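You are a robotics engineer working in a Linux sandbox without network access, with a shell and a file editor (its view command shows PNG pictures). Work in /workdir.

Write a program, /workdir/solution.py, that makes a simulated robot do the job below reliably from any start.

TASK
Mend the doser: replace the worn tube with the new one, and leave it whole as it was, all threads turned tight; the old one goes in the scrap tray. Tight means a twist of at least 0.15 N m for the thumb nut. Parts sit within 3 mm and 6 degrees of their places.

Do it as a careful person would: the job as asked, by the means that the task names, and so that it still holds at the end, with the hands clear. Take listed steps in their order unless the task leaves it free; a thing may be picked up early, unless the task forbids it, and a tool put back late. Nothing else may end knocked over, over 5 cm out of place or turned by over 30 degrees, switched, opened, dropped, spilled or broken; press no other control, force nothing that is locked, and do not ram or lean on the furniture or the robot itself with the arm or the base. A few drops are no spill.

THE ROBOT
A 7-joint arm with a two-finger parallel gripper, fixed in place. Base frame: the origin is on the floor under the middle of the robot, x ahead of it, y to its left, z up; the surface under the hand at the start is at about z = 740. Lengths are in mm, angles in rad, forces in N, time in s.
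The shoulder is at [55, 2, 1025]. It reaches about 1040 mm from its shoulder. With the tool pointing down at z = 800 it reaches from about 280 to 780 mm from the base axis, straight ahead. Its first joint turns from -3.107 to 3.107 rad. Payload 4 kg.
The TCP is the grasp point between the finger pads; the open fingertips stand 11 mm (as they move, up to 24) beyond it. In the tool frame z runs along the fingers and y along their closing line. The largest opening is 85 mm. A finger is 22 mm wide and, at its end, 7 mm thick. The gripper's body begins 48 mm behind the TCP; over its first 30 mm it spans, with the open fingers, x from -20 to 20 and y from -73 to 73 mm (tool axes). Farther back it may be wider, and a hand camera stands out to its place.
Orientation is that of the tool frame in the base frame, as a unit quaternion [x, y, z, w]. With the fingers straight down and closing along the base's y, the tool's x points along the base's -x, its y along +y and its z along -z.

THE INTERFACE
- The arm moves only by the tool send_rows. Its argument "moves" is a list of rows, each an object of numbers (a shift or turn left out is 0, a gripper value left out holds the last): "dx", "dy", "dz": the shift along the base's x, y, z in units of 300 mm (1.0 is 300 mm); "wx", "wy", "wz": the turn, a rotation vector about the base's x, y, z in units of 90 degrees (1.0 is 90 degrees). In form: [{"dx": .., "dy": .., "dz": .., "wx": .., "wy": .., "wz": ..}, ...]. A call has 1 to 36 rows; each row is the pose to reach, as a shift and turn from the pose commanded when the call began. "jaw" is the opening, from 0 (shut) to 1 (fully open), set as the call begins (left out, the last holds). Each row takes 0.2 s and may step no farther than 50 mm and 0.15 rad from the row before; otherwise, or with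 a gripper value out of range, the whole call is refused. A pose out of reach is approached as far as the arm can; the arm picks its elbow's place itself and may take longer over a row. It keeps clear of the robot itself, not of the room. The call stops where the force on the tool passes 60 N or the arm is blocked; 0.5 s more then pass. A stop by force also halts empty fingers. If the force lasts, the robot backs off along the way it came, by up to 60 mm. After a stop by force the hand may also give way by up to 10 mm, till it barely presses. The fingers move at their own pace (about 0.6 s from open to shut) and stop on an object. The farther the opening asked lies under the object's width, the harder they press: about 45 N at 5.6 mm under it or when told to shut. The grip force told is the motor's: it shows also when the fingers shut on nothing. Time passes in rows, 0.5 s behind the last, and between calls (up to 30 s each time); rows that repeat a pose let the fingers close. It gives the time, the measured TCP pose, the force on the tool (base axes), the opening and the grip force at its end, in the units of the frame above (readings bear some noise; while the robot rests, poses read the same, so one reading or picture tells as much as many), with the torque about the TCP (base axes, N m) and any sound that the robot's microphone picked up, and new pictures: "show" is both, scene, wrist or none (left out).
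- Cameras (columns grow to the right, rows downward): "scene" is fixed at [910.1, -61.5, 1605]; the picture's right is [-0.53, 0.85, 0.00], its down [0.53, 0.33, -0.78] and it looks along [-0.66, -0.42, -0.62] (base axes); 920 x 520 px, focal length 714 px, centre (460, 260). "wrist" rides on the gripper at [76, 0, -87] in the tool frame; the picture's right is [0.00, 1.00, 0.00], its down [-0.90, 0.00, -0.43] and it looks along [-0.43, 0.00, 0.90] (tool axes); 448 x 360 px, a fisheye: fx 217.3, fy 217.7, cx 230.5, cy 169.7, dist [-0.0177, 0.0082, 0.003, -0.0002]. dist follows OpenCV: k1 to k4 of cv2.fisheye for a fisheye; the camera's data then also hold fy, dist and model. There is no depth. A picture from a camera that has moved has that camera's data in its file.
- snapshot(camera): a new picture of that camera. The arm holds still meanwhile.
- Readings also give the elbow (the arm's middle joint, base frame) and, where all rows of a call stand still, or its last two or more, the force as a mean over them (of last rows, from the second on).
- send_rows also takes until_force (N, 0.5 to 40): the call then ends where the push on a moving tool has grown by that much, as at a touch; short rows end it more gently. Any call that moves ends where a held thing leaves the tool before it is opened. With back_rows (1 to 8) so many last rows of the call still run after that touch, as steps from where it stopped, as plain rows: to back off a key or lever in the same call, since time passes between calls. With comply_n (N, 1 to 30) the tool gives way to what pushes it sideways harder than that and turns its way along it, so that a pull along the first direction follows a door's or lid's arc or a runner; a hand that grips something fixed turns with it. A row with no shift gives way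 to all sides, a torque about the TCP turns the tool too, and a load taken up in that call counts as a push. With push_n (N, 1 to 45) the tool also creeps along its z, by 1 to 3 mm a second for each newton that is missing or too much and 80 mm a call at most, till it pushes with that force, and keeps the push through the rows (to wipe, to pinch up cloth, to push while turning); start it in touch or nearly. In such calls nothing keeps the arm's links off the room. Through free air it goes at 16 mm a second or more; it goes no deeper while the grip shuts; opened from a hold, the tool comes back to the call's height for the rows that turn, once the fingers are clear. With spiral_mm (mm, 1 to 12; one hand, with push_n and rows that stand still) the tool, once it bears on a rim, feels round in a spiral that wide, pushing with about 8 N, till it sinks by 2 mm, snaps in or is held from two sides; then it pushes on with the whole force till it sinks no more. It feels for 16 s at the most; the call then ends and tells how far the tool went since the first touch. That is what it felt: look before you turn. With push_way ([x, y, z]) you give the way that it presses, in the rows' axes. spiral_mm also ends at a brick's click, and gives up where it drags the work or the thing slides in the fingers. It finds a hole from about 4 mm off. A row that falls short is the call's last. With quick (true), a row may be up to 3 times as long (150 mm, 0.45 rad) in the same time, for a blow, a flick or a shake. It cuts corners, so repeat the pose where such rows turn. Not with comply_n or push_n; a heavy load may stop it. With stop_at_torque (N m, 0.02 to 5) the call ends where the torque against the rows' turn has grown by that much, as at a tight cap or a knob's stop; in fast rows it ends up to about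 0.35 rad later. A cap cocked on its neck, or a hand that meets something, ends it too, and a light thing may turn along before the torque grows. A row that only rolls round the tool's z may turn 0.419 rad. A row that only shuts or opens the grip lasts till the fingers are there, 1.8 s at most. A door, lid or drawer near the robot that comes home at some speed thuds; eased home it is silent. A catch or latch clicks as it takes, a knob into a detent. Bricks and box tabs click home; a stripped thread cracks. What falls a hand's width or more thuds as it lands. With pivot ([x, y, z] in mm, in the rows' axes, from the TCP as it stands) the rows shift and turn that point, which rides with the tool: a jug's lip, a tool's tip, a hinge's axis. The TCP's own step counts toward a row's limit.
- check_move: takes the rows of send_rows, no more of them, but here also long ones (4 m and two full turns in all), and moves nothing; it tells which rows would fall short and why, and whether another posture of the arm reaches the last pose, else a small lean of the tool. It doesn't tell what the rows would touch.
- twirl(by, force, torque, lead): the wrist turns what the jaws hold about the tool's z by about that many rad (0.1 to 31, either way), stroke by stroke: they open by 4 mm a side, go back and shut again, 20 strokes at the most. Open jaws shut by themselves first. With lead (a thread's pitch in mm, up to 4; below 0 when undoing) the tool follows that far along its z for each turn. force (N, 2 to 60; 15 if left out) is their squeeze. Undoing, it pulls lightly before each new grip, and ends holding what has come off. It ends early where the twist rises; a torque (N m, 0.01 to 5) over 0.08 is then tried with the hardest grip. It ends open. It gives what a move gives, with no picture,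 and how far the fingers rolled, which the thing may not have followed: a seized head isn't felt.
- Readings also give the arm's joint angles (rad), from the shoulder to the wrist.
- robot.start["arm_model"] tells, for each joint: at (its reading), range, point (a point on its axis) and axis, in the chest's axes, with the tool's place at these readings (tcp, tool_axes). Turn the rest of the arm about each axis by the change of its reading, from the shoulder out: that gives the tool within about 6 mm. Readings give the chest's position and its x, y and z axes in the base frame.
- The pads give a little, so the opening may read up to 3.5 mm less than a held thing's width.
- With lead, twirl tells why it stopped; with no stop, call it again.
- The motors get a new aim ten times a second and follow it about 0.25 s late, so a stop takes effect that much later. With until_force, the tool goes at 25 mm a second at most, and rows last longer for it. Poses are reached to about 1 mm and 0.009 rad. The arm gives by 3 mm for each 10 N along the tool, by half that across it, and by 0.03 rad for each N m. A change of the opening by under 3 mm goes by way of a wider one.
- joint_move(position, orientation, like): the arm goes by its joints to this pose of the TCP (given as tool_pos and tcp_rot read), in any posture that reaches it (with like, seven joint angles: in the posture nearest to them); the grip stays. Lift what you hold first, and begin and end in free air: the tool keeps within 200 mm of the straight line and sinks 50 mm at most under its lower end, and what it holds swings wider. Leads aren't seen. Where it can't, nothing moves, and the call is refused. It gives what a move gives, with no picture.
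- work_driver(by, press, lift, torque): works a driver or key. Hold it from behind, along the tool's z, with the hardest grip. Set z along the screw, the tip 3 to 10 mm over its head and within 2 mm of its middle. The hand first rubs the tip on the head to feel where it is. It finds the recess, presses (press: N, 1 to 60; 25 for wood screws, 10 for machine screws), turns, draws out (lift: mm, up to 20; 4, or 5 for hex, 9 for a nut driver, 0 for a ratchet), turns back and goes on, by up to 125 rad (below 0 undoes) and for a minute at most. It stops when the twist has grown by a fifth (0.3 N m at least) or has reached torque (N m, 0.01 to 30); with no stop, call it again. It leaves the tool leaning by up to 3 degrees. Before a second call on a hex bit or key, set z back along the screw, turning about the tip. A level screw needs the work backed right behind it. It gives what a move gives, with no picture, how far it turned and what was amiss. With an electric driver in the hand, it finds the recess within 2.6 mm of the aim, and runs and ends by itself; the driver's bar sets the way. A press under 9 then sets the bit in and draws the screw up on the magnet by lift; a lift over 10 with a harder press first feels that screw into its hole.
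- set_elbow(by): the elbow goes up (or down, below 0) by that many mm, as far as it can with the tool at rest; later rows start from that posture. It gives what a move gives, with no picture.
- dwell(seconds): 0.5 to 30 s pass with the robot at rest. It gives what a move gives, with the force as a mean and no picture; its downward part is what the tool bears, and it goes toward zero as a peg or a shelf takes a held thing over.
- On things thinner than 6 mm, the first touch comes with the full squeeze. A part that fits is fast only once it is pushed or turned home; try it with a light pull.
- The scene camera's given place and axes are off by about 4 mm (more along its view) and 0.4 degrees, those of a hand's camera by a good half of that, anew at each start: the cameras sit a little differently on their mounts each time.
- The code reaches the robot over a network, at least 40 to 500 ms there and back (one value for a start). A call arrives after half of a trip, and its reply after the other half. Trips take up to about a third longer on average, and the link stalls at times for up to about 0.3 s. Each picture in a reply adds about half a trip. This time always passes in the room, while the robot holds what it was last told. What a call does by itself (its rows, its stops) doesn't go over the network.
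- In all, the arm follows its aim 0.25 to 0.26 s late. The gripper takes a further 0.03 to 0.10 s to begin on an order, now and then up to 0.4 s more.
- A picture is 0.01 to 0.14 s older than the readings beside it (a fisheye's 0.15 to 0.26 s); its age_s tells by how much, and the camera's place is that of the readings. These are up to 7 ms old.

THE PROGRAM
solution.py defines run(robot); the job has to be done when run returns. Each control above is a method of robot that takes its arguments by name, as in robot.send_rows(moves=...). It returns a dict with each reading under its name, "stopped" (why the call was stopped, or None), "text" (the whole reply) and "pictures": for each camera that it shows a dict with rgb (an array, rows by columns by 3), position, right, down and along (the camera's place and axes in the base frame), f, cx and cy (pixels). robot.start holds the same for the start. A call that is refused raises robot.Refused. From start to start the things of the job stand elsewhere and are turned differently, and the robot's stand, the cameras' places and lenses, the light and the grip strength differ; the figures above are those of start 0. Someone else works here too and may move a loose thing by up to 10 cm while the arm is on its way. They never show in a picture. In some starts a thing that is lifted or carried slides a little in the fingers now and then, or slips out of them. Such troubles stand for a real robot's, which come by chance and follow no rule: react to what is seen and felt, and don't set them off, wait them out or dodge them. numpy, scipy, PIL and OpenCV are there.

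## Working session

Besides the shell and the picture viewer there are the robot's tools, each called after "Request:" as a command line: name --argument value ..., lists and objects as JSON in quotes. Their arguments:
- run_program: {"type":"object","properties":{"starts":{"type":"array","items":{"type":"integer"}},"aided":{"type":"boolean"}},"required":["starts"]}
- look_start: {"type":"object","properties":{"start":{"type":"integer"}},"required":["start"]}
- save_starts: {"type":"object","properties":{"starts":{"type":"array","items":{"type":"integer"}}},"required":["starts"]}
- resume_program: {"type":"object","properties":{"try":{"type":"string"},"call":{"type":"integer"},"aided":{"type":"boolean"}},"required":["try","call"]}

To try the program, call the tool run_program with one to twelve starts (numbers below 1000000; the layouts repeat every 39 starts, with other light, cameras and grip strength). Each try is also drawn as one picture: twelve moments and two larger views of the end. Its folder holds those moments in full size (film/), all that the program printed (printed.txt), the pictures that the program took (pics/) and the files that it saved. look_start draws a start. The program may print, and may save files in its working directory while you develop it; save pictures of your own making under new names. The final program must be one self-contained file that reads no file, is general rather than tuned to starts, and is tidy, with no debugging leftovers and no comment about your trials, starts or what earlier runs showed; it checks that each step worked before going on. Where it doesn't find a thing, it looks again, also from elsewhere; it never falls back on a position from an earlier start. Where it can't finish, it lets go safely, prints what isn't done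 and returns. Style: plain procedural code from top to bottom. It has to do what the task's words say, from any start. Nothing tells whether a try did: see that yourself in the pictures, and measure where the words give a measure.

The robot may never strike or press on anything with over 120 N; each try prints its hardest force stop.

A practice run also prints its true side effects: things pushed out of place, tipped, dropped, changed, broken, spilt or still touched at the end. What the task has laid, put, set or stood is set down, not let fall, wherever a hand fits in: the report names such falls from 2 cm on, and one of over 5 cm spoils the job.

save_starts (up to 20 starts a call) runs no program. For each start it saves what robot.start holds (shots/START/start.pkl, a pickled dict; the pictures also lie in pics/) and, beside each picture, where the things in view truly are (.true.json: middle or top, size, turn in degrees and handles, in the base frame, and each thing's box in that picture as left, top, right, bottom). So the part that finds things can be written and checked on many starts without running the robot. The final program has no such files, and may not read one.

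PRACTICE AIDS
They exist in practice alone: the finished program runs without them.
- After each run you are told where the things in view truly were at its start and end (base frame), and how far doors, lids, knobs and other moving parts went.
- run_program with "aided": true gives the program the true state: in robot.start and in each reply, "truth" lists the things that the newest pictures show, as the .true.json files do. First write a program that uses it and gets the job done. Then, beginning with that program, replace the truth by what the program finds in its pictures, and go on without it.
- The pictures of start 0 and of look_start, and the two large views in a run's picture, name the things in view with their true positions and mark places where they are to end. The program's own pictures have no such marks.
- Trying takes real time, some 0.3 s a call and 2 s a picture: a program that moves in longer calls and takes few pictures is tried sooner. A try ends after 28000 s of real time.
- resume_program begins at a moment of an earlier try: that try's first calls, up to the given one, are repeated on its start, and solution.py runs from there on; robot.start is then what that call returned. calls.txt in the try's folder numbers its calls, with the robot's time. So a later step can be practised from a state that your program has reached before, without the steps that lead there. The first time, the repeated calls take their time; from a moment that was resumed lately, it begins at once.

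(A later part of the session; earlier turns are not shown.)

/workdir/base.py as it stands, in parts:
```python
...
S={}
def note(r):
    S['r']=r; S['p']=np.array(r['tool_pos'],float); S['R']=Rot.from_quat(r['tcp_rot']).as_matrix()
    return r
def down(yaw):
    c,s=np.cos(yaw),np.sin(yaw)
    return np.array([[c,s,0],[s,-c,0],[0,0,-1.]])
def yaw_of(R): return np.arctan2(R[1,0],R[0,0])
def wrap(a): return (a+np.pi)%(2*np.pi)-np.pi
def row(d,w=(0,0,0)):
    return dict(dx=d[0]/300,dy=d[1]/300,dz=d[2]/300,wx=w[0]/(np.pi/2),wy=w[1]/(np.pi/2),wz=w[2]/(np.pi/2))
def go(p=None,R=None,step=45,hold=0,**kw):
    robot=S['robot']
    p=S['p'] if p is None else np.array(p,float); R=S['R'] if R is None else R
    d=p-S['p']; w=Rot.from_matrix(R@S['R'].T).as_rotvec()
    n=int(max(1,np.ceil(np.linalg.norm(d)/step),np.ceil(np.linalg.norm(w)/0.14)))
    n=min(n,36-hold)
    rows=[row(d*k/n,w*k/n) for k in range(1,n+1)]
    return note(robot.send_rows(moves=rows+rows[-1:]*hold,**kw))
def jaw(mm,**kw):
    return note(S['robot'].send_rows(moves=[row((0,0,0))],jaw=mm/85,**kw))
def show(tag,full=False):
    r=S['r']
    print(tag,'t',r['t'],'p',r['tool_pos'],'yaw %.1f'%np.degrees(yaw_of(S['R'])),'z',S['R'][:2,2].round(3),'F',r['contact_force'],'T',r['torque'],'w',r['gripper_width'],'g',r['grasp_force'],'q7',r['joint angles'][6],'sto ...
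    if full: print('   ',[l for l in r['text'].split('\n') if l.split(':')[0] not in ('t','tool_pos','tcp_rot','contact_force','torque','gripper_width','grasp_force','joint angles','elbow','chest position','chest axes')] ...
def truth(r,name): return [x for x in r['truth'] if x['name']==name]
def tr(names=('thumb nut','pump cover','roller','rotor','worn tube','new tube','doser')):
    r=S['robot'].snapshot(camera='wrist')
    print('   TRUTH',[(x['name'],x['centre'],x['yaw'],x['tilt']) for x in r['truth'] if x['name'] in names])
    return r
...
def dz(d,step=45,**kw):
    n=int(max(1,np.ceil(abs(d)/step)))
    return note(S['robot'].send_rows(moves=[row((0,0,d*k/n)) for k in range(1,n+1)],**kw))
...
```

```bash
cd /workdir; cat $(ls -d runs/* | tail -1)/printed.txt | sed "s/, \"joints allow[^]]*\]\"//; s/\"joints allow a turn about the tool's z of\"//"
```

```text
  err [ 2.1  0.3 -1.3] [-0.002 -0.002 -0.   ]
  err [-0.4  0.5  0. ] [ 0.  0. -0.]
  err [-0.1 -0.3  0.2] [ 0.  0. -0.]
  err [-0.9 -0.9  0.2] [ 0.  0. -0.]
touch25 t 11.6 p [99.3, -480.1, 763.6] yaw 180.0 z [0. 0.] F [0.9, 0.8, -0.2] T [-0.01, -0.01, 0.02] w 25.6 g 0.1 q7 -1.665 stop stopped in row 2: the force on the tool changed by as much as was asked; the commanded pose now lies on the row's line, as far along as the tool got
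    ["joints allow a turn about the tool's z of: [2.269, -5.585]", "stopped in row 2: the force on the tool changed by as much as was asked; the commanded pose now lies on the row's line, as far along as the tool got"] [, 'stopped in row 2']
dw t 13.0 p [99.5, -480.3, 763.6] yaw 180.0 z [0. 0.] F [-0.9, 0.6, 0.1] T [0.01, -0.01, -0.01] w 25.6 g 0.0 q7 -1.665 stop None
    ['mean force: [-0.12, 0.29, 0.25]'] ['mean force']
zero t 14.1 p [99.5, -480.3, 763.6] yaw 180.0 z [0. 0.] F [1.2, 0.5, 0.0] T [0.02, -0.02, -0.02] w 25.6 g 0.2 q7 -1.665 stop None
up3 t 15.3 p [99.6, -480.6, 767.0] yaw 180.0 z [ 0.    -0.002] F [0.3, 0.4, -0.4] T [-0.02, 0.01, -0.02] w 25.6 g 0.0 q7 -1.665 stop None
touch25slow t 17.7 p [101.3, -480.4, 763.9] yaw 180.0 z [0. 0.] F [0.7, 0.3, -0.4] T [-0.01, 0.0, -0.04] w 25.6 g 0.0 q7 -1.667 stop stopped in row 7: the force on the tool changed by as much as was asked; the commanded pose now lies on the row's line, as far along as the tool got
    ["joints allow a turn about the tool's z of: [2.269, -5.585]", "stopped in row 7: the force on the tool changed by as much as was asked; the commanded pose now lies on the row's line, as far along as the tool got"] [, 'stopped in row 7']
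zero t 18.9 p [101.3, -480.4, 763.9] yaw 180.0 z [0. 0.] F [-0.3, -0.4, -0.4] T [0.0, 0.04, -0.01] w 25.6 g 0.1 q7 -1.667 stop None
touch85 t 26.2 p [100.9, -480.2, 750.8] yaw 180.0 z [0. 0.] F [-0.3, 0.5, 0.6] T [0.02, -0.01, -0.07] w 85.4 g 0.2 q7 -1.653 stop stopped in row 19: the force on the tool changed by as much as was asked; the commanded pose now lies on the row's line, as far along as the tool got
    ["joints allow a turn about the tool's z of: [2.269, -5.585]", "stopped in row 19: the force on the tool changed by as much as was asked; the commanded pose now lies on the row's line, as far along as the tool got"] [, 'stopped in row 19']
  err [-0.56 -1.37 -0.5 ] [-0.0031  0.0051 -0.0023]
  err [ 0.24  0.03 -0.3 ] [ 0.0048 -0.0041  0.0022]
  err [-0.36  0.83 -0.7 ] [-0.0004  0.0045  0.0022]
  err [-0.06 -0.07  0.8 ] [-0.0024 -0.0038 -0.005 ]
   TRUTH [('doser', [59.0, -646.0, 784.0], 153.0, 0)]
  err [-1.16 -1.27  0.1 ] [ 0.001  -0.0017  0.0022]
  err [ 1.84  0.73 -0.4 ] [-0.0014  0.0062 -0.0023]
  err [-1.26  0.73  0.2 ] [ 0.0038 -0.0024 -0.0023]
  err [ 0.94  0.23 -0.1 ] [-0.0017 -0.001   0.0022]
at nut t 43.8 p [0.8, -626.2, 847.4] yaw -117.3 z [-0.001  0.002] F [0.3, 0.3, -0.5] T [-0.01, 0.0, 0.0] w 39.5 g 0.0 q7 -0.503 stop None
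j22 t 45.8 p [1.8, -625.9, 847.5] yaw -117.3 z [-0.001  0.002] F [0.7, 0.1, -0.4] T [0.0, 0.02, 0.01] w 24.9 g 17.0 q7 -0.503 stop None
    ['mean force: [0.26, -0.16, 0.15]'] ['mean force', ]
j0 t 47.2 p [1.8, -625.9, 847.5] yaw -117.3 z [-0.001  0.002] F [-0.6, 0.3, -0.1] T [0.03, 0.03, 0.02] w 24.9 g 42.6 q7 -0.503 stop None
    ['mean force: [-0.23, 0.0, 0.16]'] ['mean force', ]
twirl t 124.6 p [1.6, -626.0, 849.9] yaw 82.8 z [-0.007  0.005] F [0.6, 0.3, -1.2] T [0.0, -0.03, 0.05] w 37.5 g 0.0 q7 2.861 stop None
    ['mean force: [-0.14, 0.25, -0.07]', 'fingers rolled: -16.057', 'strokes: 6'] ['mean force', 'fingers rolled', 'strokes']
   TRUTH [('doser', [59.0, -646.0, 784.0], 153.0, 0), ('thumb nut', [108.0, -681.0, 827.0], 153.0, 0), ('thumb nut', [1.0, -626.0, 830.0], -7.0, 0)]
twirl t 194.5 p [1.4, -626.7, 853.6] yaw 82.8 z [ 0.001 -0.007] F [-0.3, 1.7, -1.0] T [0.02, -0.04, -0.01] w 37.5 g 0.1 q7 2.913 stop None
    ['mean force: [-0.04, -0.23, -0.07]', 'fingers rolled: -12.566', 'strokes: 5'] ['mean force', 'fingers rolled', 'strokes']
   TRUTH [('doser', [59.0, -646.0, 784.0], 153.0, 0), ('thumb nut', [108.0, -681.0, 827.0], 153.0, 0), ('thumb nut', [1.0, -626.0, 832.0], -8.0, 0)]
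twirl t 246.6 p [2.0, -627.3, 860.3] yaw 82.5 z [0.006 0.002] F [0.5, 0.3, 1.0] T [-0.01, 0.0, 0.01] w 25.0 g 44.5 q7 2.932 stop it has come off its thread and is still held
    ['fingers rolled: -9.425', 'strokes: 4', 'stopped: it has come off its thread and is still held'] ['fingers rolled', 'strokes']
   TRUTH [('doser', [59.0, -645.0, 784.0], 153.0, 0), ('thumb nut', [108.0, -681.0, 827.0], 153.0, 0), ('thumb nut', [2.0, -627.0, 838.0], 172.0, 0)]
```

```bash
cd /workdir; cat > pr.sh <<'E'
#!/bin/bash
cat $(ls -d runs/* | tail -${1:-1} | head -1)/printed.txt
E
chmod +x pr.sh
python3 - <<'E'
s=open('base.py').read()
i=s.index('def show'); j=s.index('def truth')
s=s[:i]+'''LOG=open('log.txt','w')
def log(*a): print(*a,file=LOG,flush=True)
def show(tag,full=False):
    r=S['r']
    log(tag,'t',r['t'],'p',r['tool_pos'],'yaw %.1f'%np.degrees(yaw_of(S['R'])),'z',S['R'][:2,2].round(3),'F',r.get('mean force',r['contact_force']),'T',r['torque'],'w',r['gripper_width'],'g',r['grasp_force'],'q7',r['joint angles'][6],'stop',(r['stopped'] or '')[:150].replace("the force on the tool changed by as much as was asked; the commanded pose now lies on the row's line, as far along as the tool got",'force'))
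    if full:
        L=[l for l in r['text'].split('\\n') if l.split(':')[0] not in ('t','tool_pos','tcp_rot','contact_force','torque','gripper_width','grasp_force','joint angles','elbow','chest position','chest axes','mean force') and not l.startswith(('joints allow','stopped'))]
        if L: log('   ',L)
'''+s[j:].replace("print('   TRUTH'","log('   TRUTH'")
open('base.py','w').write(s)
E
sed -i 's/printed.txt/log.txt/' pr.sh
cat > e3.py <<'E'
def run(robot):
    S['robot']=robot; note(robot.start)
    go([100,-520,850],down(np.radians(-117)))
    def rel(rows,tag,**kw):
        p0=S['p'].copy(); R0=S['R']; q0=np.array(S['r']['joint angles'])
        note(robot.send_rows(moves=rows,**kw))
        log(tag,(S['p']-p0).round(1),Rot.from_matrix(S['R']@R0.T).as_rotvec().round(3),((np.array(S['r']['joint angles'])-q0)*1000).round().astype(int))
    for d in (0.001,0.1,0.3,1,-1):
        for k in range(5): rel([row((d,0,0))],f'x{d}')
    for k in range(4): rel([row((0,0,-2))],'z-2')
    for k in range(4): rel([row((0,0,2))]*5,'z+2 hold')
    for k in range(4): rel([row((0,0,-2))],'z-2 uf',until_force=5)
    for k in range(5): rel([row((0,0,10)),row((0,0,0))],'updown')
    for k in range(5): rel([row((0,0,10)),row((0,0,10)),row((0,0,6)),row((0,0,3)),row((0,0,1)),row((0,0,0)),row((0,0,0))],'updown slow')
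    for k in range(3): rel([row((0,0,0))]*3,'zero')
    for k in range(6): rel([row((0,0,10*(-1)**k))],'z10')
E
cat base.py e3.py > solution.py
```

```text
(no output)
```

Request:
run_program --starts '[0]' --aided true

```text
start 0: the program ran to its end; ended at 80 s after 57 calls; force stops 0; side effects: none; picture: runs/005_start0/film.png
truly, at the start (base frame, mm): doser middle [59.0, -646.0, 784.0], turned 153.0 degrees; new tube middle [-149.0, -622.0, 754.0], turned -167.0 degrees; rotor middle [55.0, -654.0, 800.0], turned 153.0 degrees; pump cover middle [55.0, -654.0, 826.0], turned 153.0 degrees; roller middle [74.0, -663.0, 802.0], turned 153.0 degrees; roller middle [36.0, -644.0, 802.0], turned 153.0 degrees; thumb nut middle [108.0, -681.0, 827.0], turned 153.0 degrees; thumb nut middle [2.0, -626.0, 827.0], turned 153.0 degrees; worn tube middle [63.0, -638.0, 800.0], turned 153.0 degrees; scrap top [351.0, -653.0, 744.0], turned 178.0 degrees; pump barrel middle [0.0, -310.0, 791.0], turned -173.0 degrees; pump spring middle [-200.0, -350.0, 758.0], turned -168.0 degrees; blue spares tray middle [-149.0, -621.0, 744.0], turned -167.0 degrees
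truly, at the end (base frame, mm): doser middle [59.0, -646.0, 784.0], turned 153.0 degrees; new tube middle [-149.0, -622.0, 754.0], turned -167.0 degrees; rotor middle [55.0, -654.0, 800.0], turned 153.0 degrees; pump cover middle [55.0, -654.0, 826.0], turned 153.0 degrees; roller middle [74.0, -663.0, 802.0], turned 153.0 degrees; roller middle [36.0, -644.0, 802.0], turned 153.0 degrees; thumb nut middle [108.0, -681.0, 827.0], turned 153.0 degrees; thumb nut middle [2.0, -626.0, 827.0], turned 153.0 degrees; worn tube middle [63.0, -638.0, 800.0], turned 153.0 degrees; scrap top [351.0, -653.0, 744.0], turned 178.0 degrees; pump barrel middle [0.0, -310.0, 791.0], turned -173.0 degrees; blue spares tray middle [-149.0, -621.0, 744.0], turned -167.0 degrees; scrap tray middle [351.0, -653.0, 752.0], turned 178.0 degrees; pump spring middle [-200.0, -350.0, 758.0], turned -168.0 degrees; doser leaflet middle [128.0, -900.0, 873.0], turned -177.0 degrees
```

```bash
cd /workdir; ./pr.sh
```

```text
x0.001 [ 0.1  0.  -0.1] [0. 0. 0.] [0 0 0 0 0 0 0]
x0.001 [ 0.   0.  -0.1] [0. 0. 0.] [0 0 0 0 0 0 0]
x0.001 [0. 0. 0.] [0. 0. 0.] [0 0 0 0 0 0 0]
x0.001 [0.  0.1 0. ] [0. 0. 0.] [0 0 0 0 0 0 0]
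x0.001 [0. 0. 0.] [0. 0. 0.] [0 0 0 0 0 0 0]
x0.1 [ 1.6 -0.6  0.1] [0. 0. 0.] [ 3  1  0 -2  0  0 -1]
x0.1 [-0.1  0.   0. ] [0. 0. 0.] [0 0 0 0 0 0 0]
x0.1 [0. 0. 0.] [0. 0. 0.] [0 0 0 0 0 0 0]
x0.1 [ 1.8 -0.4 -0.9] [ 0.001 -0.002  0.   ] [ 5  2  1 -2  0  0 -4]
x0.1 [-0.1  0.   0.2] [-0.001  0.002 -0.   ] [-1  0  0  0  0  0  0]
x0.3 [ 0.9  0.5 -0.2] [0. 0. 0.] [ 1 -2  0  2  0 -2 -2]
x0.3 [-0.1 -0.1  0.1] [0. 0. 0.] [0 0 0 0 0 0 0]
x0.3 [0. 0. 0.] [0. 0. 0.] [0 2 0 0 0 0 0]
x0.3 [0. 0. 0.] [0. 0. 0.] [0 0 0 0 0 0 0]
x0.3 [0.6 0.6 0.1] [0. 0. 0.] [ 2 -2  0  2  0  0 -1]
x1 [ 1.6 -0.1  0.1] [0. 0. 0.] [ 4  0  0 -2 -2  2 -2]
x1 [-0.2  0.  -0.1] [0. 0. 0.] [0 0 0 0 0 0 0]
x1 [ 1.8 -0.5  0.2] [0. 0. 0.] [ 3  2  2 -2  0  0 -4]
x1 [ 1.   0.7 -0.4] [0. 0. 0.] [ 2 -2  0  2  0 -2 -1]
x1 [ 1.3 -0.4 -1. ] [0. 0. 0.] [ 3  4  0  0  0  0 -2]
x-1 [-0.8  0.8  0.2] [0. 0. 0.] [-1 -4  0  4  0 -3  0]
x-1 [-2.1 -0.2  0.2] [ 0.001 -0.002  0.   ] [-4  2  0 -2  0  2  5]
x-1 [-0.7 -0.9  0.6] [-0.001  0.002 -0.   ] [-2  0  0 -2  0  1  2]
x-1 [-0.9 -0.3 -0.3] [0. 0. 0.] [-1  0  2 -2  0  0  2]
x-1 [-1.3  0.3 -0.1] [0. 0. 0.] [-2  0  0  2 -2  0  3]
z-2 [ 0.   0.1 -2.2] [ 0.001 -0.002  0.   ] [ 0  4  2  2  2 -5 -2]
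z-2 [ 0.  -0.2 -2.2] [0. 0. 0.] [ 2  3  0  0  0 -5  0]
z-2 [-0.3  0.7 -1.7] [0.    0.    0.002] [ 0  0  1  5  0 -5  0]
z-2 [ 0.3 -0.2 -1.9] [-0.001  0.002 -0.002] [ 0  4  0  2  0 -4  0]
z+2 hold [0.1 0.  1.9] [0. 0. 0.] [ 0 -4  0 -2  0  4  0]
z+2 hold [-0.2 -0.3  2.2] [0. 0. 0.] [ 0 -2  0 -3 -2  5  2]
z+2 hold [0.1 0.  1.9] [0. 0. 0.] [ 0 -3  0 -2 -2  5  2]
z+2 hold [0.  0.1 2.3] [0. 0. 0.] [ 0 -4  0 -2  0  5  0]
z-2 uf [ 0.1  0.  -2.4] [0. 0. 0.] [ 1  4  2  2  0 -5  0]
z-2 uf [-0.1  0.  -0.9] [0. 0. 0.] [ 0  2  0  2  0 -1  0]
z-2 uf [ 0.1 -0.1 -2.2] [0. 0. 0.] [ 0  3  2  1  0 -7 -2]
z-2 uf [ 0.   0.2 -2.6] [0. 0. 0.] [ 2  4  0  2  2 -6  0]
updown [ 0.1  0.  -0.5] [0. 0. 0.] [ 2  0  3  2 -3 -1  2]
updown [0.2 0.5 0.9] [0.    0.    0.002] [ 2 -4  4  2 -4 -2  3]
updown [-0.4 -0.5 -1. ] [-0.    -0.    -0.002] [ 1  4  3 -2 -1  0  2]
updown [ 0.2 -0.7  0.5] [0. 0. 0.] [ 2 -2  4 -2 -4  2  4]
updown [-0.3  0.7  1. ] [0. 0. 0.] [-12   2 -21   0  17   3 -16]
updown slow [ 0.9  0.3 -1.2] [0. 0. 0.] [ 3  0  3  2 -3 -3  2]
updown slow [-0.2 -0.1  0.1] [0. 0. 0.] [ 2  0  6  0 -4  0  3]
updown slow [-0.1 -0.1  0.2] [0. 0. 0.] [ 2 -2  3  0 -3  0  4]
updown slow [-0.5  0.   0.3] [0. 0. 0.] [ 2  0  4  0 -3  0  3]
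updown slow [-0.3 -0.1 -0.3] [0. 0. 0.] [ 3  0  5  0 -4  0  2]
zero [0.1 0.  0.3] [0. 0. 0.] [0 0 0 0 0 0 0]
zero [0. 0. 0.] [0. 0. 0.] [0 0 0 0 0 0 0]
zero [0. 0. 0.] [0. 0. 0.] [0 0 0 0 0 0 0]
z10 [ 0.5 -0.6 10. ] [-0.002 -0.001  0.   ] [-16 -12 -26 -11  16  24 -12]
z10 [  0.9   0.9 -10. ] [0.002 0.001 0.002] [  6  14   5  11   1 -21  -4]
z10 [-0.7  0.  10.1] [-0.002 -0.001 -0.002] [ -2 -16  -2  -7  -5  21   5]
z10 [ -0.2   0.2 -10.2] [ 0.003 -0.001 -0.   ] [  3  14   7   9   2 -23   0]
z10 [-0.9 -0.3 10.9] [-0.003  0.001  0.   ] [ -3 -16  -2 -11  -5  23   6]
z10 [  0.1   0.1 -10.7] [ 0.003 -0.001 -0.   ] [  3  16   6   9   1 -23  -2]
```

```bash
cd /workdir; tail -4 runs/004_start0/calls.txt; cat > e4.py <<'E'
def snap(): return S['robot'].snapshot(camera='wrist')
def turn_to(p,yaw):
    # through q7 = 0
    az=np.arctan2(p[1],p[0]-60); dq=wrap(yaw-az)-S['r']['joint angles'][6]
    if abs(dq)>2: go(None,down(yaw_of(S['R'])+dq/2))
    go(p,down(yaw))
def put(xy,z,yaw,op):
    turn_to(np.array([*xy,900]),yaw); go([*xy,z+8],down(yaw)); snap()
    dz(-14,step=1,until_force=2); show('put',True)
    jaw(op); show('open',True); snap(); dz(30); tr(('thumb nut','pump cover','roller','worn tube')); go([*xy,900])
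def run(robot):
    S['robot']=robot; note(robot.start)
    Y=a+np.pi/2
    dz(30); show('lift'); snap()
    put((220,-480),740+29,Y,40)
    n=c-60*ex
    go(n+up*880,down(Y)); snap(); go(n+up*847,down(Y)); show('at nut')
    for k in range(4):
        note(robot.twirl(by=-31,force=30,lead=-1.0)); show('twirl',True)
        if S['r']['grasp_force']>3: break
    dz(30); show('lift')
    put((270,-480),740+29,Y,40)
    go(c+up*880,down(Y)); snap(); go(c+up*846,down(Y)); jaw(0); show('knob'); snap()
    dz(20,step=4); show('lift',True); snap(); dz(30); note(robot.dwell(seconds=2)); show('weigh'); 
    put((-90,-450),740+32,Y,40)
    jaw(85)
    for y in (Y,Y+np.pi/2,Y-np.pi/2):
        turn_to(c+up*860-20*ey,y); snap()
    tr(); robot.snapshot(camera='scene')
    jaw(31)
    for k,s in enumerate((1,-1)):
        r=c+21.3*s*ex
        go(r+up*860,down(a)); go(r+up*840,down(a)); snap(); dz(-16,step=1,until_force=2); show('roller down',True); 
        go(r+up*829); jaw(0); show('grip',True); snap(); dz(25,step=4); show('lift',True); snap(); dz(40); robot.snapshot(camera='scene')
        put((220+50*k,-420),740+36,a,31)
    tr()
    b=c-60*ey
    go(b+up*860,down(a)); snap(); go(b+up*820,down(a)); jaw(0); show('bridge',True); snap()
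    for k in range(4):
        dz(6,step=2); show('lift',True); 
    tr(); dz(50)
    put((351,-620),744+31,np.radians(178),31)
    jaw(85)
    for y in (Y,Y+np.pi/2,Y-np.pi/2):
        turn_to(c+up*850-20*ey,y); snap()
    tr(); robot.snapshot(camera='scene')
E
cat base.py e4.py > solution.py
```

```text
36 194.9 s snapshot
37 246.6 s twirl
38 247.0 s snapshot
39 247.7 s snapshot
```

Request:
resume_program --try "runs/004_start0" --call 37 --aided true

```text
start 0: the program ran to its end; ended at 641 s after 129 calls; force stops 0; side effects: none; picture: runs/006_start0/film.png
truly, at the start (base frame, mm): doser middle [59.0, -646.0, 784.0], turned 153.0 degrees; new tube middle [-149.0, -622.0, 754.0], turned -167.0 degrees; rotor middle [55.0, -654.0, 800.0], turned 153.0 degrees; pump cover middle [55.0, -654.0, 826.0], turned 153.0 degrees; roller middle [74.0, -663.0, 802.0], turned 153.0 degrees; roller middle [36.0, -644.0, 802.0], turned 153.0 degrees; thumb nut middle [108.0, -681.0, 827.0], turned 153.0 degrees; thumb nut middle [2.0, -626.0, 827.0], turned 153.0 degrees; worn tube middle [63.0, -638.0, 800.0], turned 153.0 degrees; scrap top [351.0, -653.0, 744.0], turned 178.0 degrees; pump barrel middle [0.0, -310.0, 791.0], turned -173.0 degrees; pump spring middle [-200.0, -350.0, 758.0], turned -168.0 degrees; blue spares tray middle [-149.0, -621.0, 744.0], turned -167.0 degrees
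truly, at the end (base frame, mm): doser middle [59.0, -646.0, 784.0], turned 153.0 degrees; new tube middle [-149.0, -622.0, 754.0], turned -167.0 degrees; rotor middle [55.0, -653.0, 800.0], turned 154.0 degrees; pump cover middle [-89.0, -450.0, 752.0], turned 153.0 degrees; roller middle [271.0, -418.0, 749.0], turned 153.0 degrees; roller middle [219.0, -420.0, 749.0], turned 153.0 degrees; thumb nut middle [271.0, -481.0, 749.0], turned -29.0 degrees; thumb nut middle [220.0, -480.0, 749.0], turned -28.0 degrees; worn tube middle [345.0, -661.0, 754.0], turned 178.0 degrees; scrap top [351.0, -653.0, 744.0], turned 178.0 degrees; blue spares tray middle [-149.0, -621.0, 744.0], turned -167.0 degrees; doser leaflet middle [128.0, -900.0, 873.0], turned -177.0 degrees; scrap tray middle [351.0, -653.0, 752.0], turned 178.0 degrees; pump barrel middle [0.0, -310.0, 791.0], turned -173.0 degrees; pump spring middle [-200.0, -350.0, 758.0], turned -168.0 degrees; glass cloth middle [-257.0, -877.0, 767.0], its own corners [[-300.0, -839.0, 741.0], [-386.0, -848.0, 746.0], [-285.0, -912.0, 741.0], [-140.0, -822.0, 751.0]], 17% lying open
```

```bash
cd /workdir; ./pr.sh | sed 's/\.0,/,/g; s/\.0\]/]/g'; ls runs; ls $(ls -d runs/* | tail -1)/pics/*.png | xargs -n1 basename | tr '\n' ' '
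```

```text
lift t 247.7 p [0.5, -626.4, 891.4] yaw 82.5 z [0.006 0.002] F [-0.2, -0.8, -0.7] T [-0.01, 0.03, -0.01] w 24.8 g 45.2 q7 2.943 stop 
put t 260.2 p [220.2, -479.7, 771.6] yaw -117.0 z [ 0.004 -0.002] F [0.8, 0.4, 0.7] T [0, -0.01, 0] w 24.8 g 45.5 q7 -0.468 stop stopped in row 8: force
open t 261.6 p [220.2, -479.7, 771.5] yaw -117.0 z [ 0.004 -0.002] F [-0.18, -0.19, -0.32] T [0, -0.02, -0.02] w 39.7 g 0.1 q7 -0.468 stop 
   TRUTH [('pump cover', [55, -653, 826], 153, 0), ('roller', [73, -663, 802], 153, 0), ('roller', [36, -644, 802], 153, 0), ('thumb nut', [108, -681, 827], 153, 0), ('thumb nut', [220, -480, 749], -28, 0), ('worn tube', [62, -638, 800], 153, 0)]
at nut t 270.5 p [108.6, -681.9, 846.9] yaw -117.0 z [-0.004 -0.005] F [0.5, 0.1, -0.2] T [-0.06, 0.02, 0.01] w 39.7 g 0.1 q7 -0.401 stop 
twirl t 333.2 p [108.2, -680.2, 849.4] yaw 73.0 z [ 0.014 -0.005] F [-0.07, 0.07, -0.06] T [-0.03, 0.01, 0] w 37.4 g 0.2 q7 2.705 stop 
    ['fingers rolled: -12.741', 'strokes: 5']
twirl t 403.4 p [108.2, -681.3, 852.3] yaw 73.5 z [-0.001  0.004] F [0.02, 0.27, 0.25] T [0, 0.02, -0.02] w 37.4 g 0.1 q7 2.71 stop 
    ['fingers rolled: -12.566', 'strokes: 5']
twirl t 470.9 p [108.3, -681.6, 860.2] yaw 73.7 z [ 0.    -0.007] F [1, 0.8, -0.6] T [-0.01, -0.01, 0.01] w 24.9 g 45.2 q7 2.707 stop it has come off its thread and is still held
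    ['fingers rolled: -12.566', 'strokes: 5']
lift t 472.1 p [107.8, -680.1, 889.8] yaw 73.6 z [ 0.001 -0.004] F [-1, -0.6, -0.5] T [0.01, 0.03, 0] w 24.9 g 44.2 q7 2.714 stop 
put t 483.9 p [271.2, -480.9, 770.9] yaw -117.2 z [-0.001  0.002] F [-0.4, 0.1, 1.7] T [0.01, 0.01, 0.02] w 24.9 g 44.6 q7 -0.604 stop stopped in row 9: force
open t 485.3 p [271.2, -481, 770.8] yaw -117.2 z [-0.001  0.002] F [-0.14, 0.04, 0.12] T [0, 0.03, 0.03] w 39.6 g 0.0 q7 -0.604 stop 
   TRUTH [('pump cover', [55, -654, 826], 153, 0), ('roller', [74, -663, 802], 153, 0), ('roller', [36, -644, 802], 153, 0), ('thumb nut', [271, -481, 749], -29, 0), ('thumb nut', [220, -480, 749], -28, 0), ('worn tube', [63, -639, 800], 153, 0)]
knob t 495.2 p [54.4, -653.3, 846.4] yaw -117.6 z [ 0.001 -0.002] F [0.02, 0.08, 0.1] T [0.01, -0.07, 0] w 20.2 g 44.9 q7 -0.304 stop 
lift t 497.8 p [54.7, -653.2, 865.4] yaw -117.6 z [-0.002 -0.001] F [-0.3, 0, -0.6] T [0, 0.01, 0.01] w 20.2 g 44.6 q7 -0.311 stop 
weigh t 502.7 p [54.4, -653.2, 895.7] yaw -117.6 z [-0.002 -0.001] F [0.05, 0.05, -0.6] T [0.02, 0.02, 0] w 20.2 g 44.7 q7 -0.321 stop 
put t 509.7 p [-88.7, -449.8, 772.4] yaw -117.1 z [0.001 0.003] F [-0.9, -0.9, 0.3] T [0.01, 0.01, 0] w 20.2 g 45.1 q7 0.176 stop stopped in row 9: force
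open t 511.1 p [-88.8, -449.9, 772.5] yaw -117.1 z [0.001 0.003] F [0.22, 0.08, 0.01] T [-0.04, -0.01, -0.01] w 40.2 g 0.1 q7 0.176 stop 
   TRUTH [('pump cover', [-89, -450, 752], 153, 0), ('roller', [74, -663, 802], 153, 0), ('roller', [36, -644, 802], 153, 0), ('thumb nut', [271, -481, 749], -29, 0), ('thumb nut', [220, -480, 749], -28, 0), ('worn tube', [63, -639, 800], 153, 0)]
   TRUTH [('doser', [59, -646, 784], 153, 0), ('new tube', [-149, -622, 754], -167, 0), ('rotor', [55, -654, 800], 153, 0), ('pump cover', [-89, -450, 752], 153, 0), ('roller', [74, -663, 802], 153, 0), ('roller', [36, -644, 802], 153, 0), ('thumb nut', [271, -481, 749], -29, 0), ('thumb nut', [220, -480, 749], -28, 0), ('worn tube', [63, -639, 800], 153, 0)]
roller down t 542.6 p [37.4, -643.2, 824.1] yaw 152.5 z [ 0.001 -0.002] F [-1, 0, 0.4] T [0, 0, 0.02] w 30.8 g 0.0 q7 -1.682 stop 
grip t 545.1 p [35.6, -644.3, 829.6] yaw 152.5 z [ 0.001 -0.002] F [-0.12, -0.1, 0.08] T [0.02, 0, 0.01] w 24.8 g 44.9 q7 -1.686 stop 
lift t 548.1 p [36.1, -644.5, 855.2] yaw 152.5 z [ 0.001 -0.004] F [0.3, 0.3, 0.5] T [0.02, 0, 0] w 24.8 g 44.9 q7 -1.7 stop 
put t 558.1 p [218.5, -420.2, 776.8] yaw 152.5 z [-0.003  0.005] F [0.2, -0.7, -0.3] T [0.01, 0.02, -0.04] w 24.8 g 44.8 q7 -1.789 stop stopped in row 9: force
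open t 559.5 p [218.5, -420.2, 776.8] yaw 152.5 z [-0.003  0.005] F [-0.06, -0.4, 0.18] T [-0.01, -0.01, 0] w 30.9 g 0.2 q7 -1.789 stop 
   TRUTH [('pump cover', [-89, -450, 752], 153, 0), ('roller', [74, -663, 802], 153, 0), ('roller', [219, -420, 749], 153, 0), ('thumb nut', [271, -481, 749], -29, 0), ('thumb nut', [220, -480, 749], -28, 0), ('worn tube', [63, -639, 800], 153, 0)]
roller down t 572.0 p [74.5, -663.8, 825.7] yaw 152.7 z [-0.002 -0.001] F [0.1, -0.8, 0.5] T [0.04, -0.03, -0.01] w 30.9 g 0.2 q7 -1.778 stop 
grip t 574.5 p [74, -662.6, 828.3] yaw 152.7 z [-0.002 -0.001] F [0.07, 0.12, -0.46] T [-0.03, 0.04, 0.02] w 24.7 g 44.5 q7 -1.777 stop 
lift t 577.5 p [74.1, -661.6, 854.5] yaw 152.6 z [-0.002 -0.001] F [0.4, 0.1, -0.3] T [0.03, 0.03, 0.01] w 24.7 g 44.9 q7 -1.789 stop 
put t 588.8 p [271.4, -418.1, 775.5] yaw 152.6 z [-0.004  0.001] F [0.6, 1, 1.2] T [0.02, 0, -0.01] w 24.7 g 44.8 q7 -1.911 stop stopped in row 9: force
open t 590.2 p [271.4, -418.2, 775.6] yaw 152.6 z [0.005 0.005] F [0.01, 0.16, -0.06] T [0.03, 0.01, -0.01] w 30.5 g 0.1 q7 -1.902 stop 
   TRUTH [('pump cover', [-89, -450, 752], 153, 0), ('roller', [271, -418, 749], 153, 0), ('roller', [219, -420, 749], 153, 0), ('thumb nut', [271, -481, 749], -29, 0), ('thumb nut', [220, -480, 749], -28, 0), ('worn tube', [63, -639, 800], 153, 0)]
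   TRUTH [('doser', [59, -646, 784], 153, 0), ('new tube', [-149, -622, 754], -167, 0), ('rotor', [55, -653, 800], 154, 0), ('pump cover', [-89, -450, 752], 153, 0), ('roller', [271, -418, 749], 153, 0), ('roller', [219, -420, 749], 153, 0), ('thumb nut', [271, -481, 749], -29, 0), ('thumb nut', [220, -480, 749], -28, 0), ('worn tube', [63, -639, 800], 153, 0)]
bridge t 600.6 p [82.1, -601.7, 822.3] yaw 152.7 z [ 0.004 -0.007] F [-0.76, -1.09, 0.14] T [-0.06, 0.03, -0.03] w 11.7 g 45.0 q7 -1.676 stop 
lift t 602.9 p [82.2, -601.5, 826.5] yaw 152.8 z [ 0.004 -0.007] F [-1, -3.2, -0.8] T [-0.09, 0.05, 0] w 11.7 g 44.8 q7 -1.677 stop 
lift t 604.4 p [82.5, -601.8, 832.8] yaw 152.7 z [ 0.005 -0.003] F [0.8, 0.2, -0.1] T [-0.03, -0.03, -0.01] w 11.7 g 44.6 q7 -1.682 stop 
lift t 606.0 p [81.9, -600.9, 838.9] yaw 152.7 z [ 0.005 -0.005] F [-0.2, -0.1, 0.3] T [0.02, 0.04, -0.01] w 11.7 g 44.6 q7 -1.684 stop 
lift t 607.5 p [82.4, -601.4, 845.1] yaw 152.7 z [ 0.005 -0.005] F [-0.2, 0, -0.1] T [0.03, -0.04, -0.03] w 11.7 g 44.9 q7 -1.689 stop 
   TRUTH [('doser', [59, -646, 784], 153, 0), ('new tube', [-149, -622, 754], -167, 0), ('rotor', [55, -653, 800], 154, 0), ('pump cover', [-89, -450, 752], 153, 0), ('roller', [271, -418, 749], 153, 0), ('roller', [219, -420, 749], 153, 0), ('thumb nut', [271, -481, 749], -29, 0), ('thumb nut', [220, -480, 749], -28, 0), ('worn tube', [63, -637, 823], 153, 0)]
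put t 617.0 p [347.4, -619.9, 776.7] yaw 177.9 z [ 0.002 -0.004] F [0.8, 0.3, 0.1] T [-0.02, -0.03, -0.01] w 11.7 g 44.8 q7 -1.799 stop stopped in row 9: force
open t 618.5 p [347.3, -619.9, 776.7] yaw 178.1 z [ 0.002 -0.004] F [-0.19, 0, 0.29] T [0.04, -0.02, -0.02] w 30.7 g 0.1 q7 -1.799 stop 
   TRUTH [('pump cover', [-89, -450, 752], 153, 0), ('roller', [271, -418, 749], 153, 0), ('roller', [219, -420, 749], 153, 0), ('thumb nut', [271, -481, 749], -29, 0), ('thumb nut', [220, -480, 749], -28, 0), ('worn tube', [345, -661, 754], 178, 0)]
   TRUTH [('doser', [59, -646, 784], 153, 0), ('new tube', [-149, -622, 754], -167, 0), ('rotor', [55, -653, 800], 154, 0), ('pump cover', [-89, -450, 752], 153, 0), ('roller', [271, -418, 749], 153, 0), ('roller', [219, -420, 749], 153, 0), ('thumb nut', [271, -481, 749], -29, 0), ('thumb nut', [220, -480, 749], -28, 0), ('worn tube', [345, -661, 754], 178, 0)]
003_start0
004_start0
005_start0
006_start0
050_wrist.png 054_wrist.png 058_wrist.png 060_wrist.png 063_wrist.png 075_wrist.png 078_wrist.png 080_wrist.png 083_wrist.png 086_wrist.png 089_wrist.png 094_wrist.png 097_wrist.png 099_wrist.png 103_wrist.png 105_wrist.png 109_wrist.png 110_wrist.png 111_scene.png 115_wrist.png 119_wrist.png 121_wrist.png 123_scene.png 126_wrist.png 129_wrist.png 131_wrist.png 135_wrist.png 139_wrist.png 141_wrist.png 143_scene.png 146_wrist.png 149_wrist.png 151_wrist.png 153_wrist.png 155_wrist.png 158_wrist.png 163_wrist.png 168_wrist.png 171_wrist.png 173_wrist.png 177_wrist.png 179_wrist.png 182_wrist.png 183_wrist.png 184_scene.png 
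```

```bash
cd /workdir; R=runs/006_start0/pics; cat > vis.py <<'E'
import numpy as np, cv2, json
def load(f):
    f=f[:-4] if f.endswith('.png') else f
    p={k:(np.array(v) if isinstance(v,list) else v) for k,v in json.load(open(f+'.json')).items()}
    p['rgb']=cv2.imread(f+'.png')[:,:,::-1].copy(); return p
def proj(p,X):
    v=(X-p['position'])@np.array([p['right'],p['down'],p['along']]).T
    if p.get('model')=='fisheye':
        r=np.hypot(v[...,0],v[...,1])+1e-9; t=np.arctan2(r,v[...,2]); k=p['dist']
        s=t*(1+k[0]*t**2+k[1]*t**4+k[2]*t**6+k[3]*t**8)/r
    else: s=1/v[...,2]
    return np.stack([p['cx']+p['f']*s*v[...,0],p['cy']+p.get('fy',p['f'])*s*v[...,1]],-1)
def ortho(p,c,a,z,xr,yr,s=4,grid=10):
    xs=np.arange(xr[0],xr[1],1/s); ys=np.arange(yr[1],yr[0],-1/s)
    X,Y=np.meshgrid(xs,ys)
    W=np.stack([c[0]+X*np.cos(a)-Y*np.sin(a),c[1]+X*np.sin(a)+Y*np.cos(a),X*0+z],-1)
    uv=proj(p,W).astype(np.float32)
    im=cv2.remap(p['rgb'][:,:,::-1].copy(),uv[...,0],uv[...,1],cv2.INTER_CUBIC)
    im=(255*(im/255.)**0.6).astype(np.uint8)
    if grid:
        for x in range(int(np.ceil(xr[0]/grid))*grid,xr[1],grid):
            for y in range(int(np.ceil(yr[0]/grid))*grid,yr[1],grid):
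                cv2.circle(im,(int((x-xr[0])*s),int((yr[1]-y)*s)),1,(0,255,0) if x%50 or y%50 else (0,0,255),-1)
    return im
E
python3 - <<'E'
from vis import *
R='runs/006_start0/pics/'
c=(55,-653.6);a=np.radians(152.8)
L=[('105',812),('109',812),('110',812),('179',790),('182',790),('183',790)]
ims=[ortho(load(R+n+'_wrist'),c,a,z,(-80,80),(-85,65),s=3.8) for n,z in L]
cv2.imwrite('v/a.png',np.vstack([np.hstack(ims[:3]),np.hstack(ims[3:])]))
L='050 054 058 063 089 094 097 099 115 119 121 126 153 158 163 168'.split()
L='050 054 060 089 094 099 119 121 129 158 163 173'.split()
ims=[]
for n in L:
    im=cv2.resize(cv2.imread(R+n+'_wrist.png')[100:300,110:350],None,fx=2,fy=2,interpolation=cv2.INTER_CUBIC);cv2.putText(im,n,(5,18),0,0.6,(0,255,255),1); ims.append(im)
cv2.imwrite('v/b.png',np.vstack([np.hstack(ims[r*4:r*4+4]) for r in range(3)]))
E
```

```text
(no output)
```

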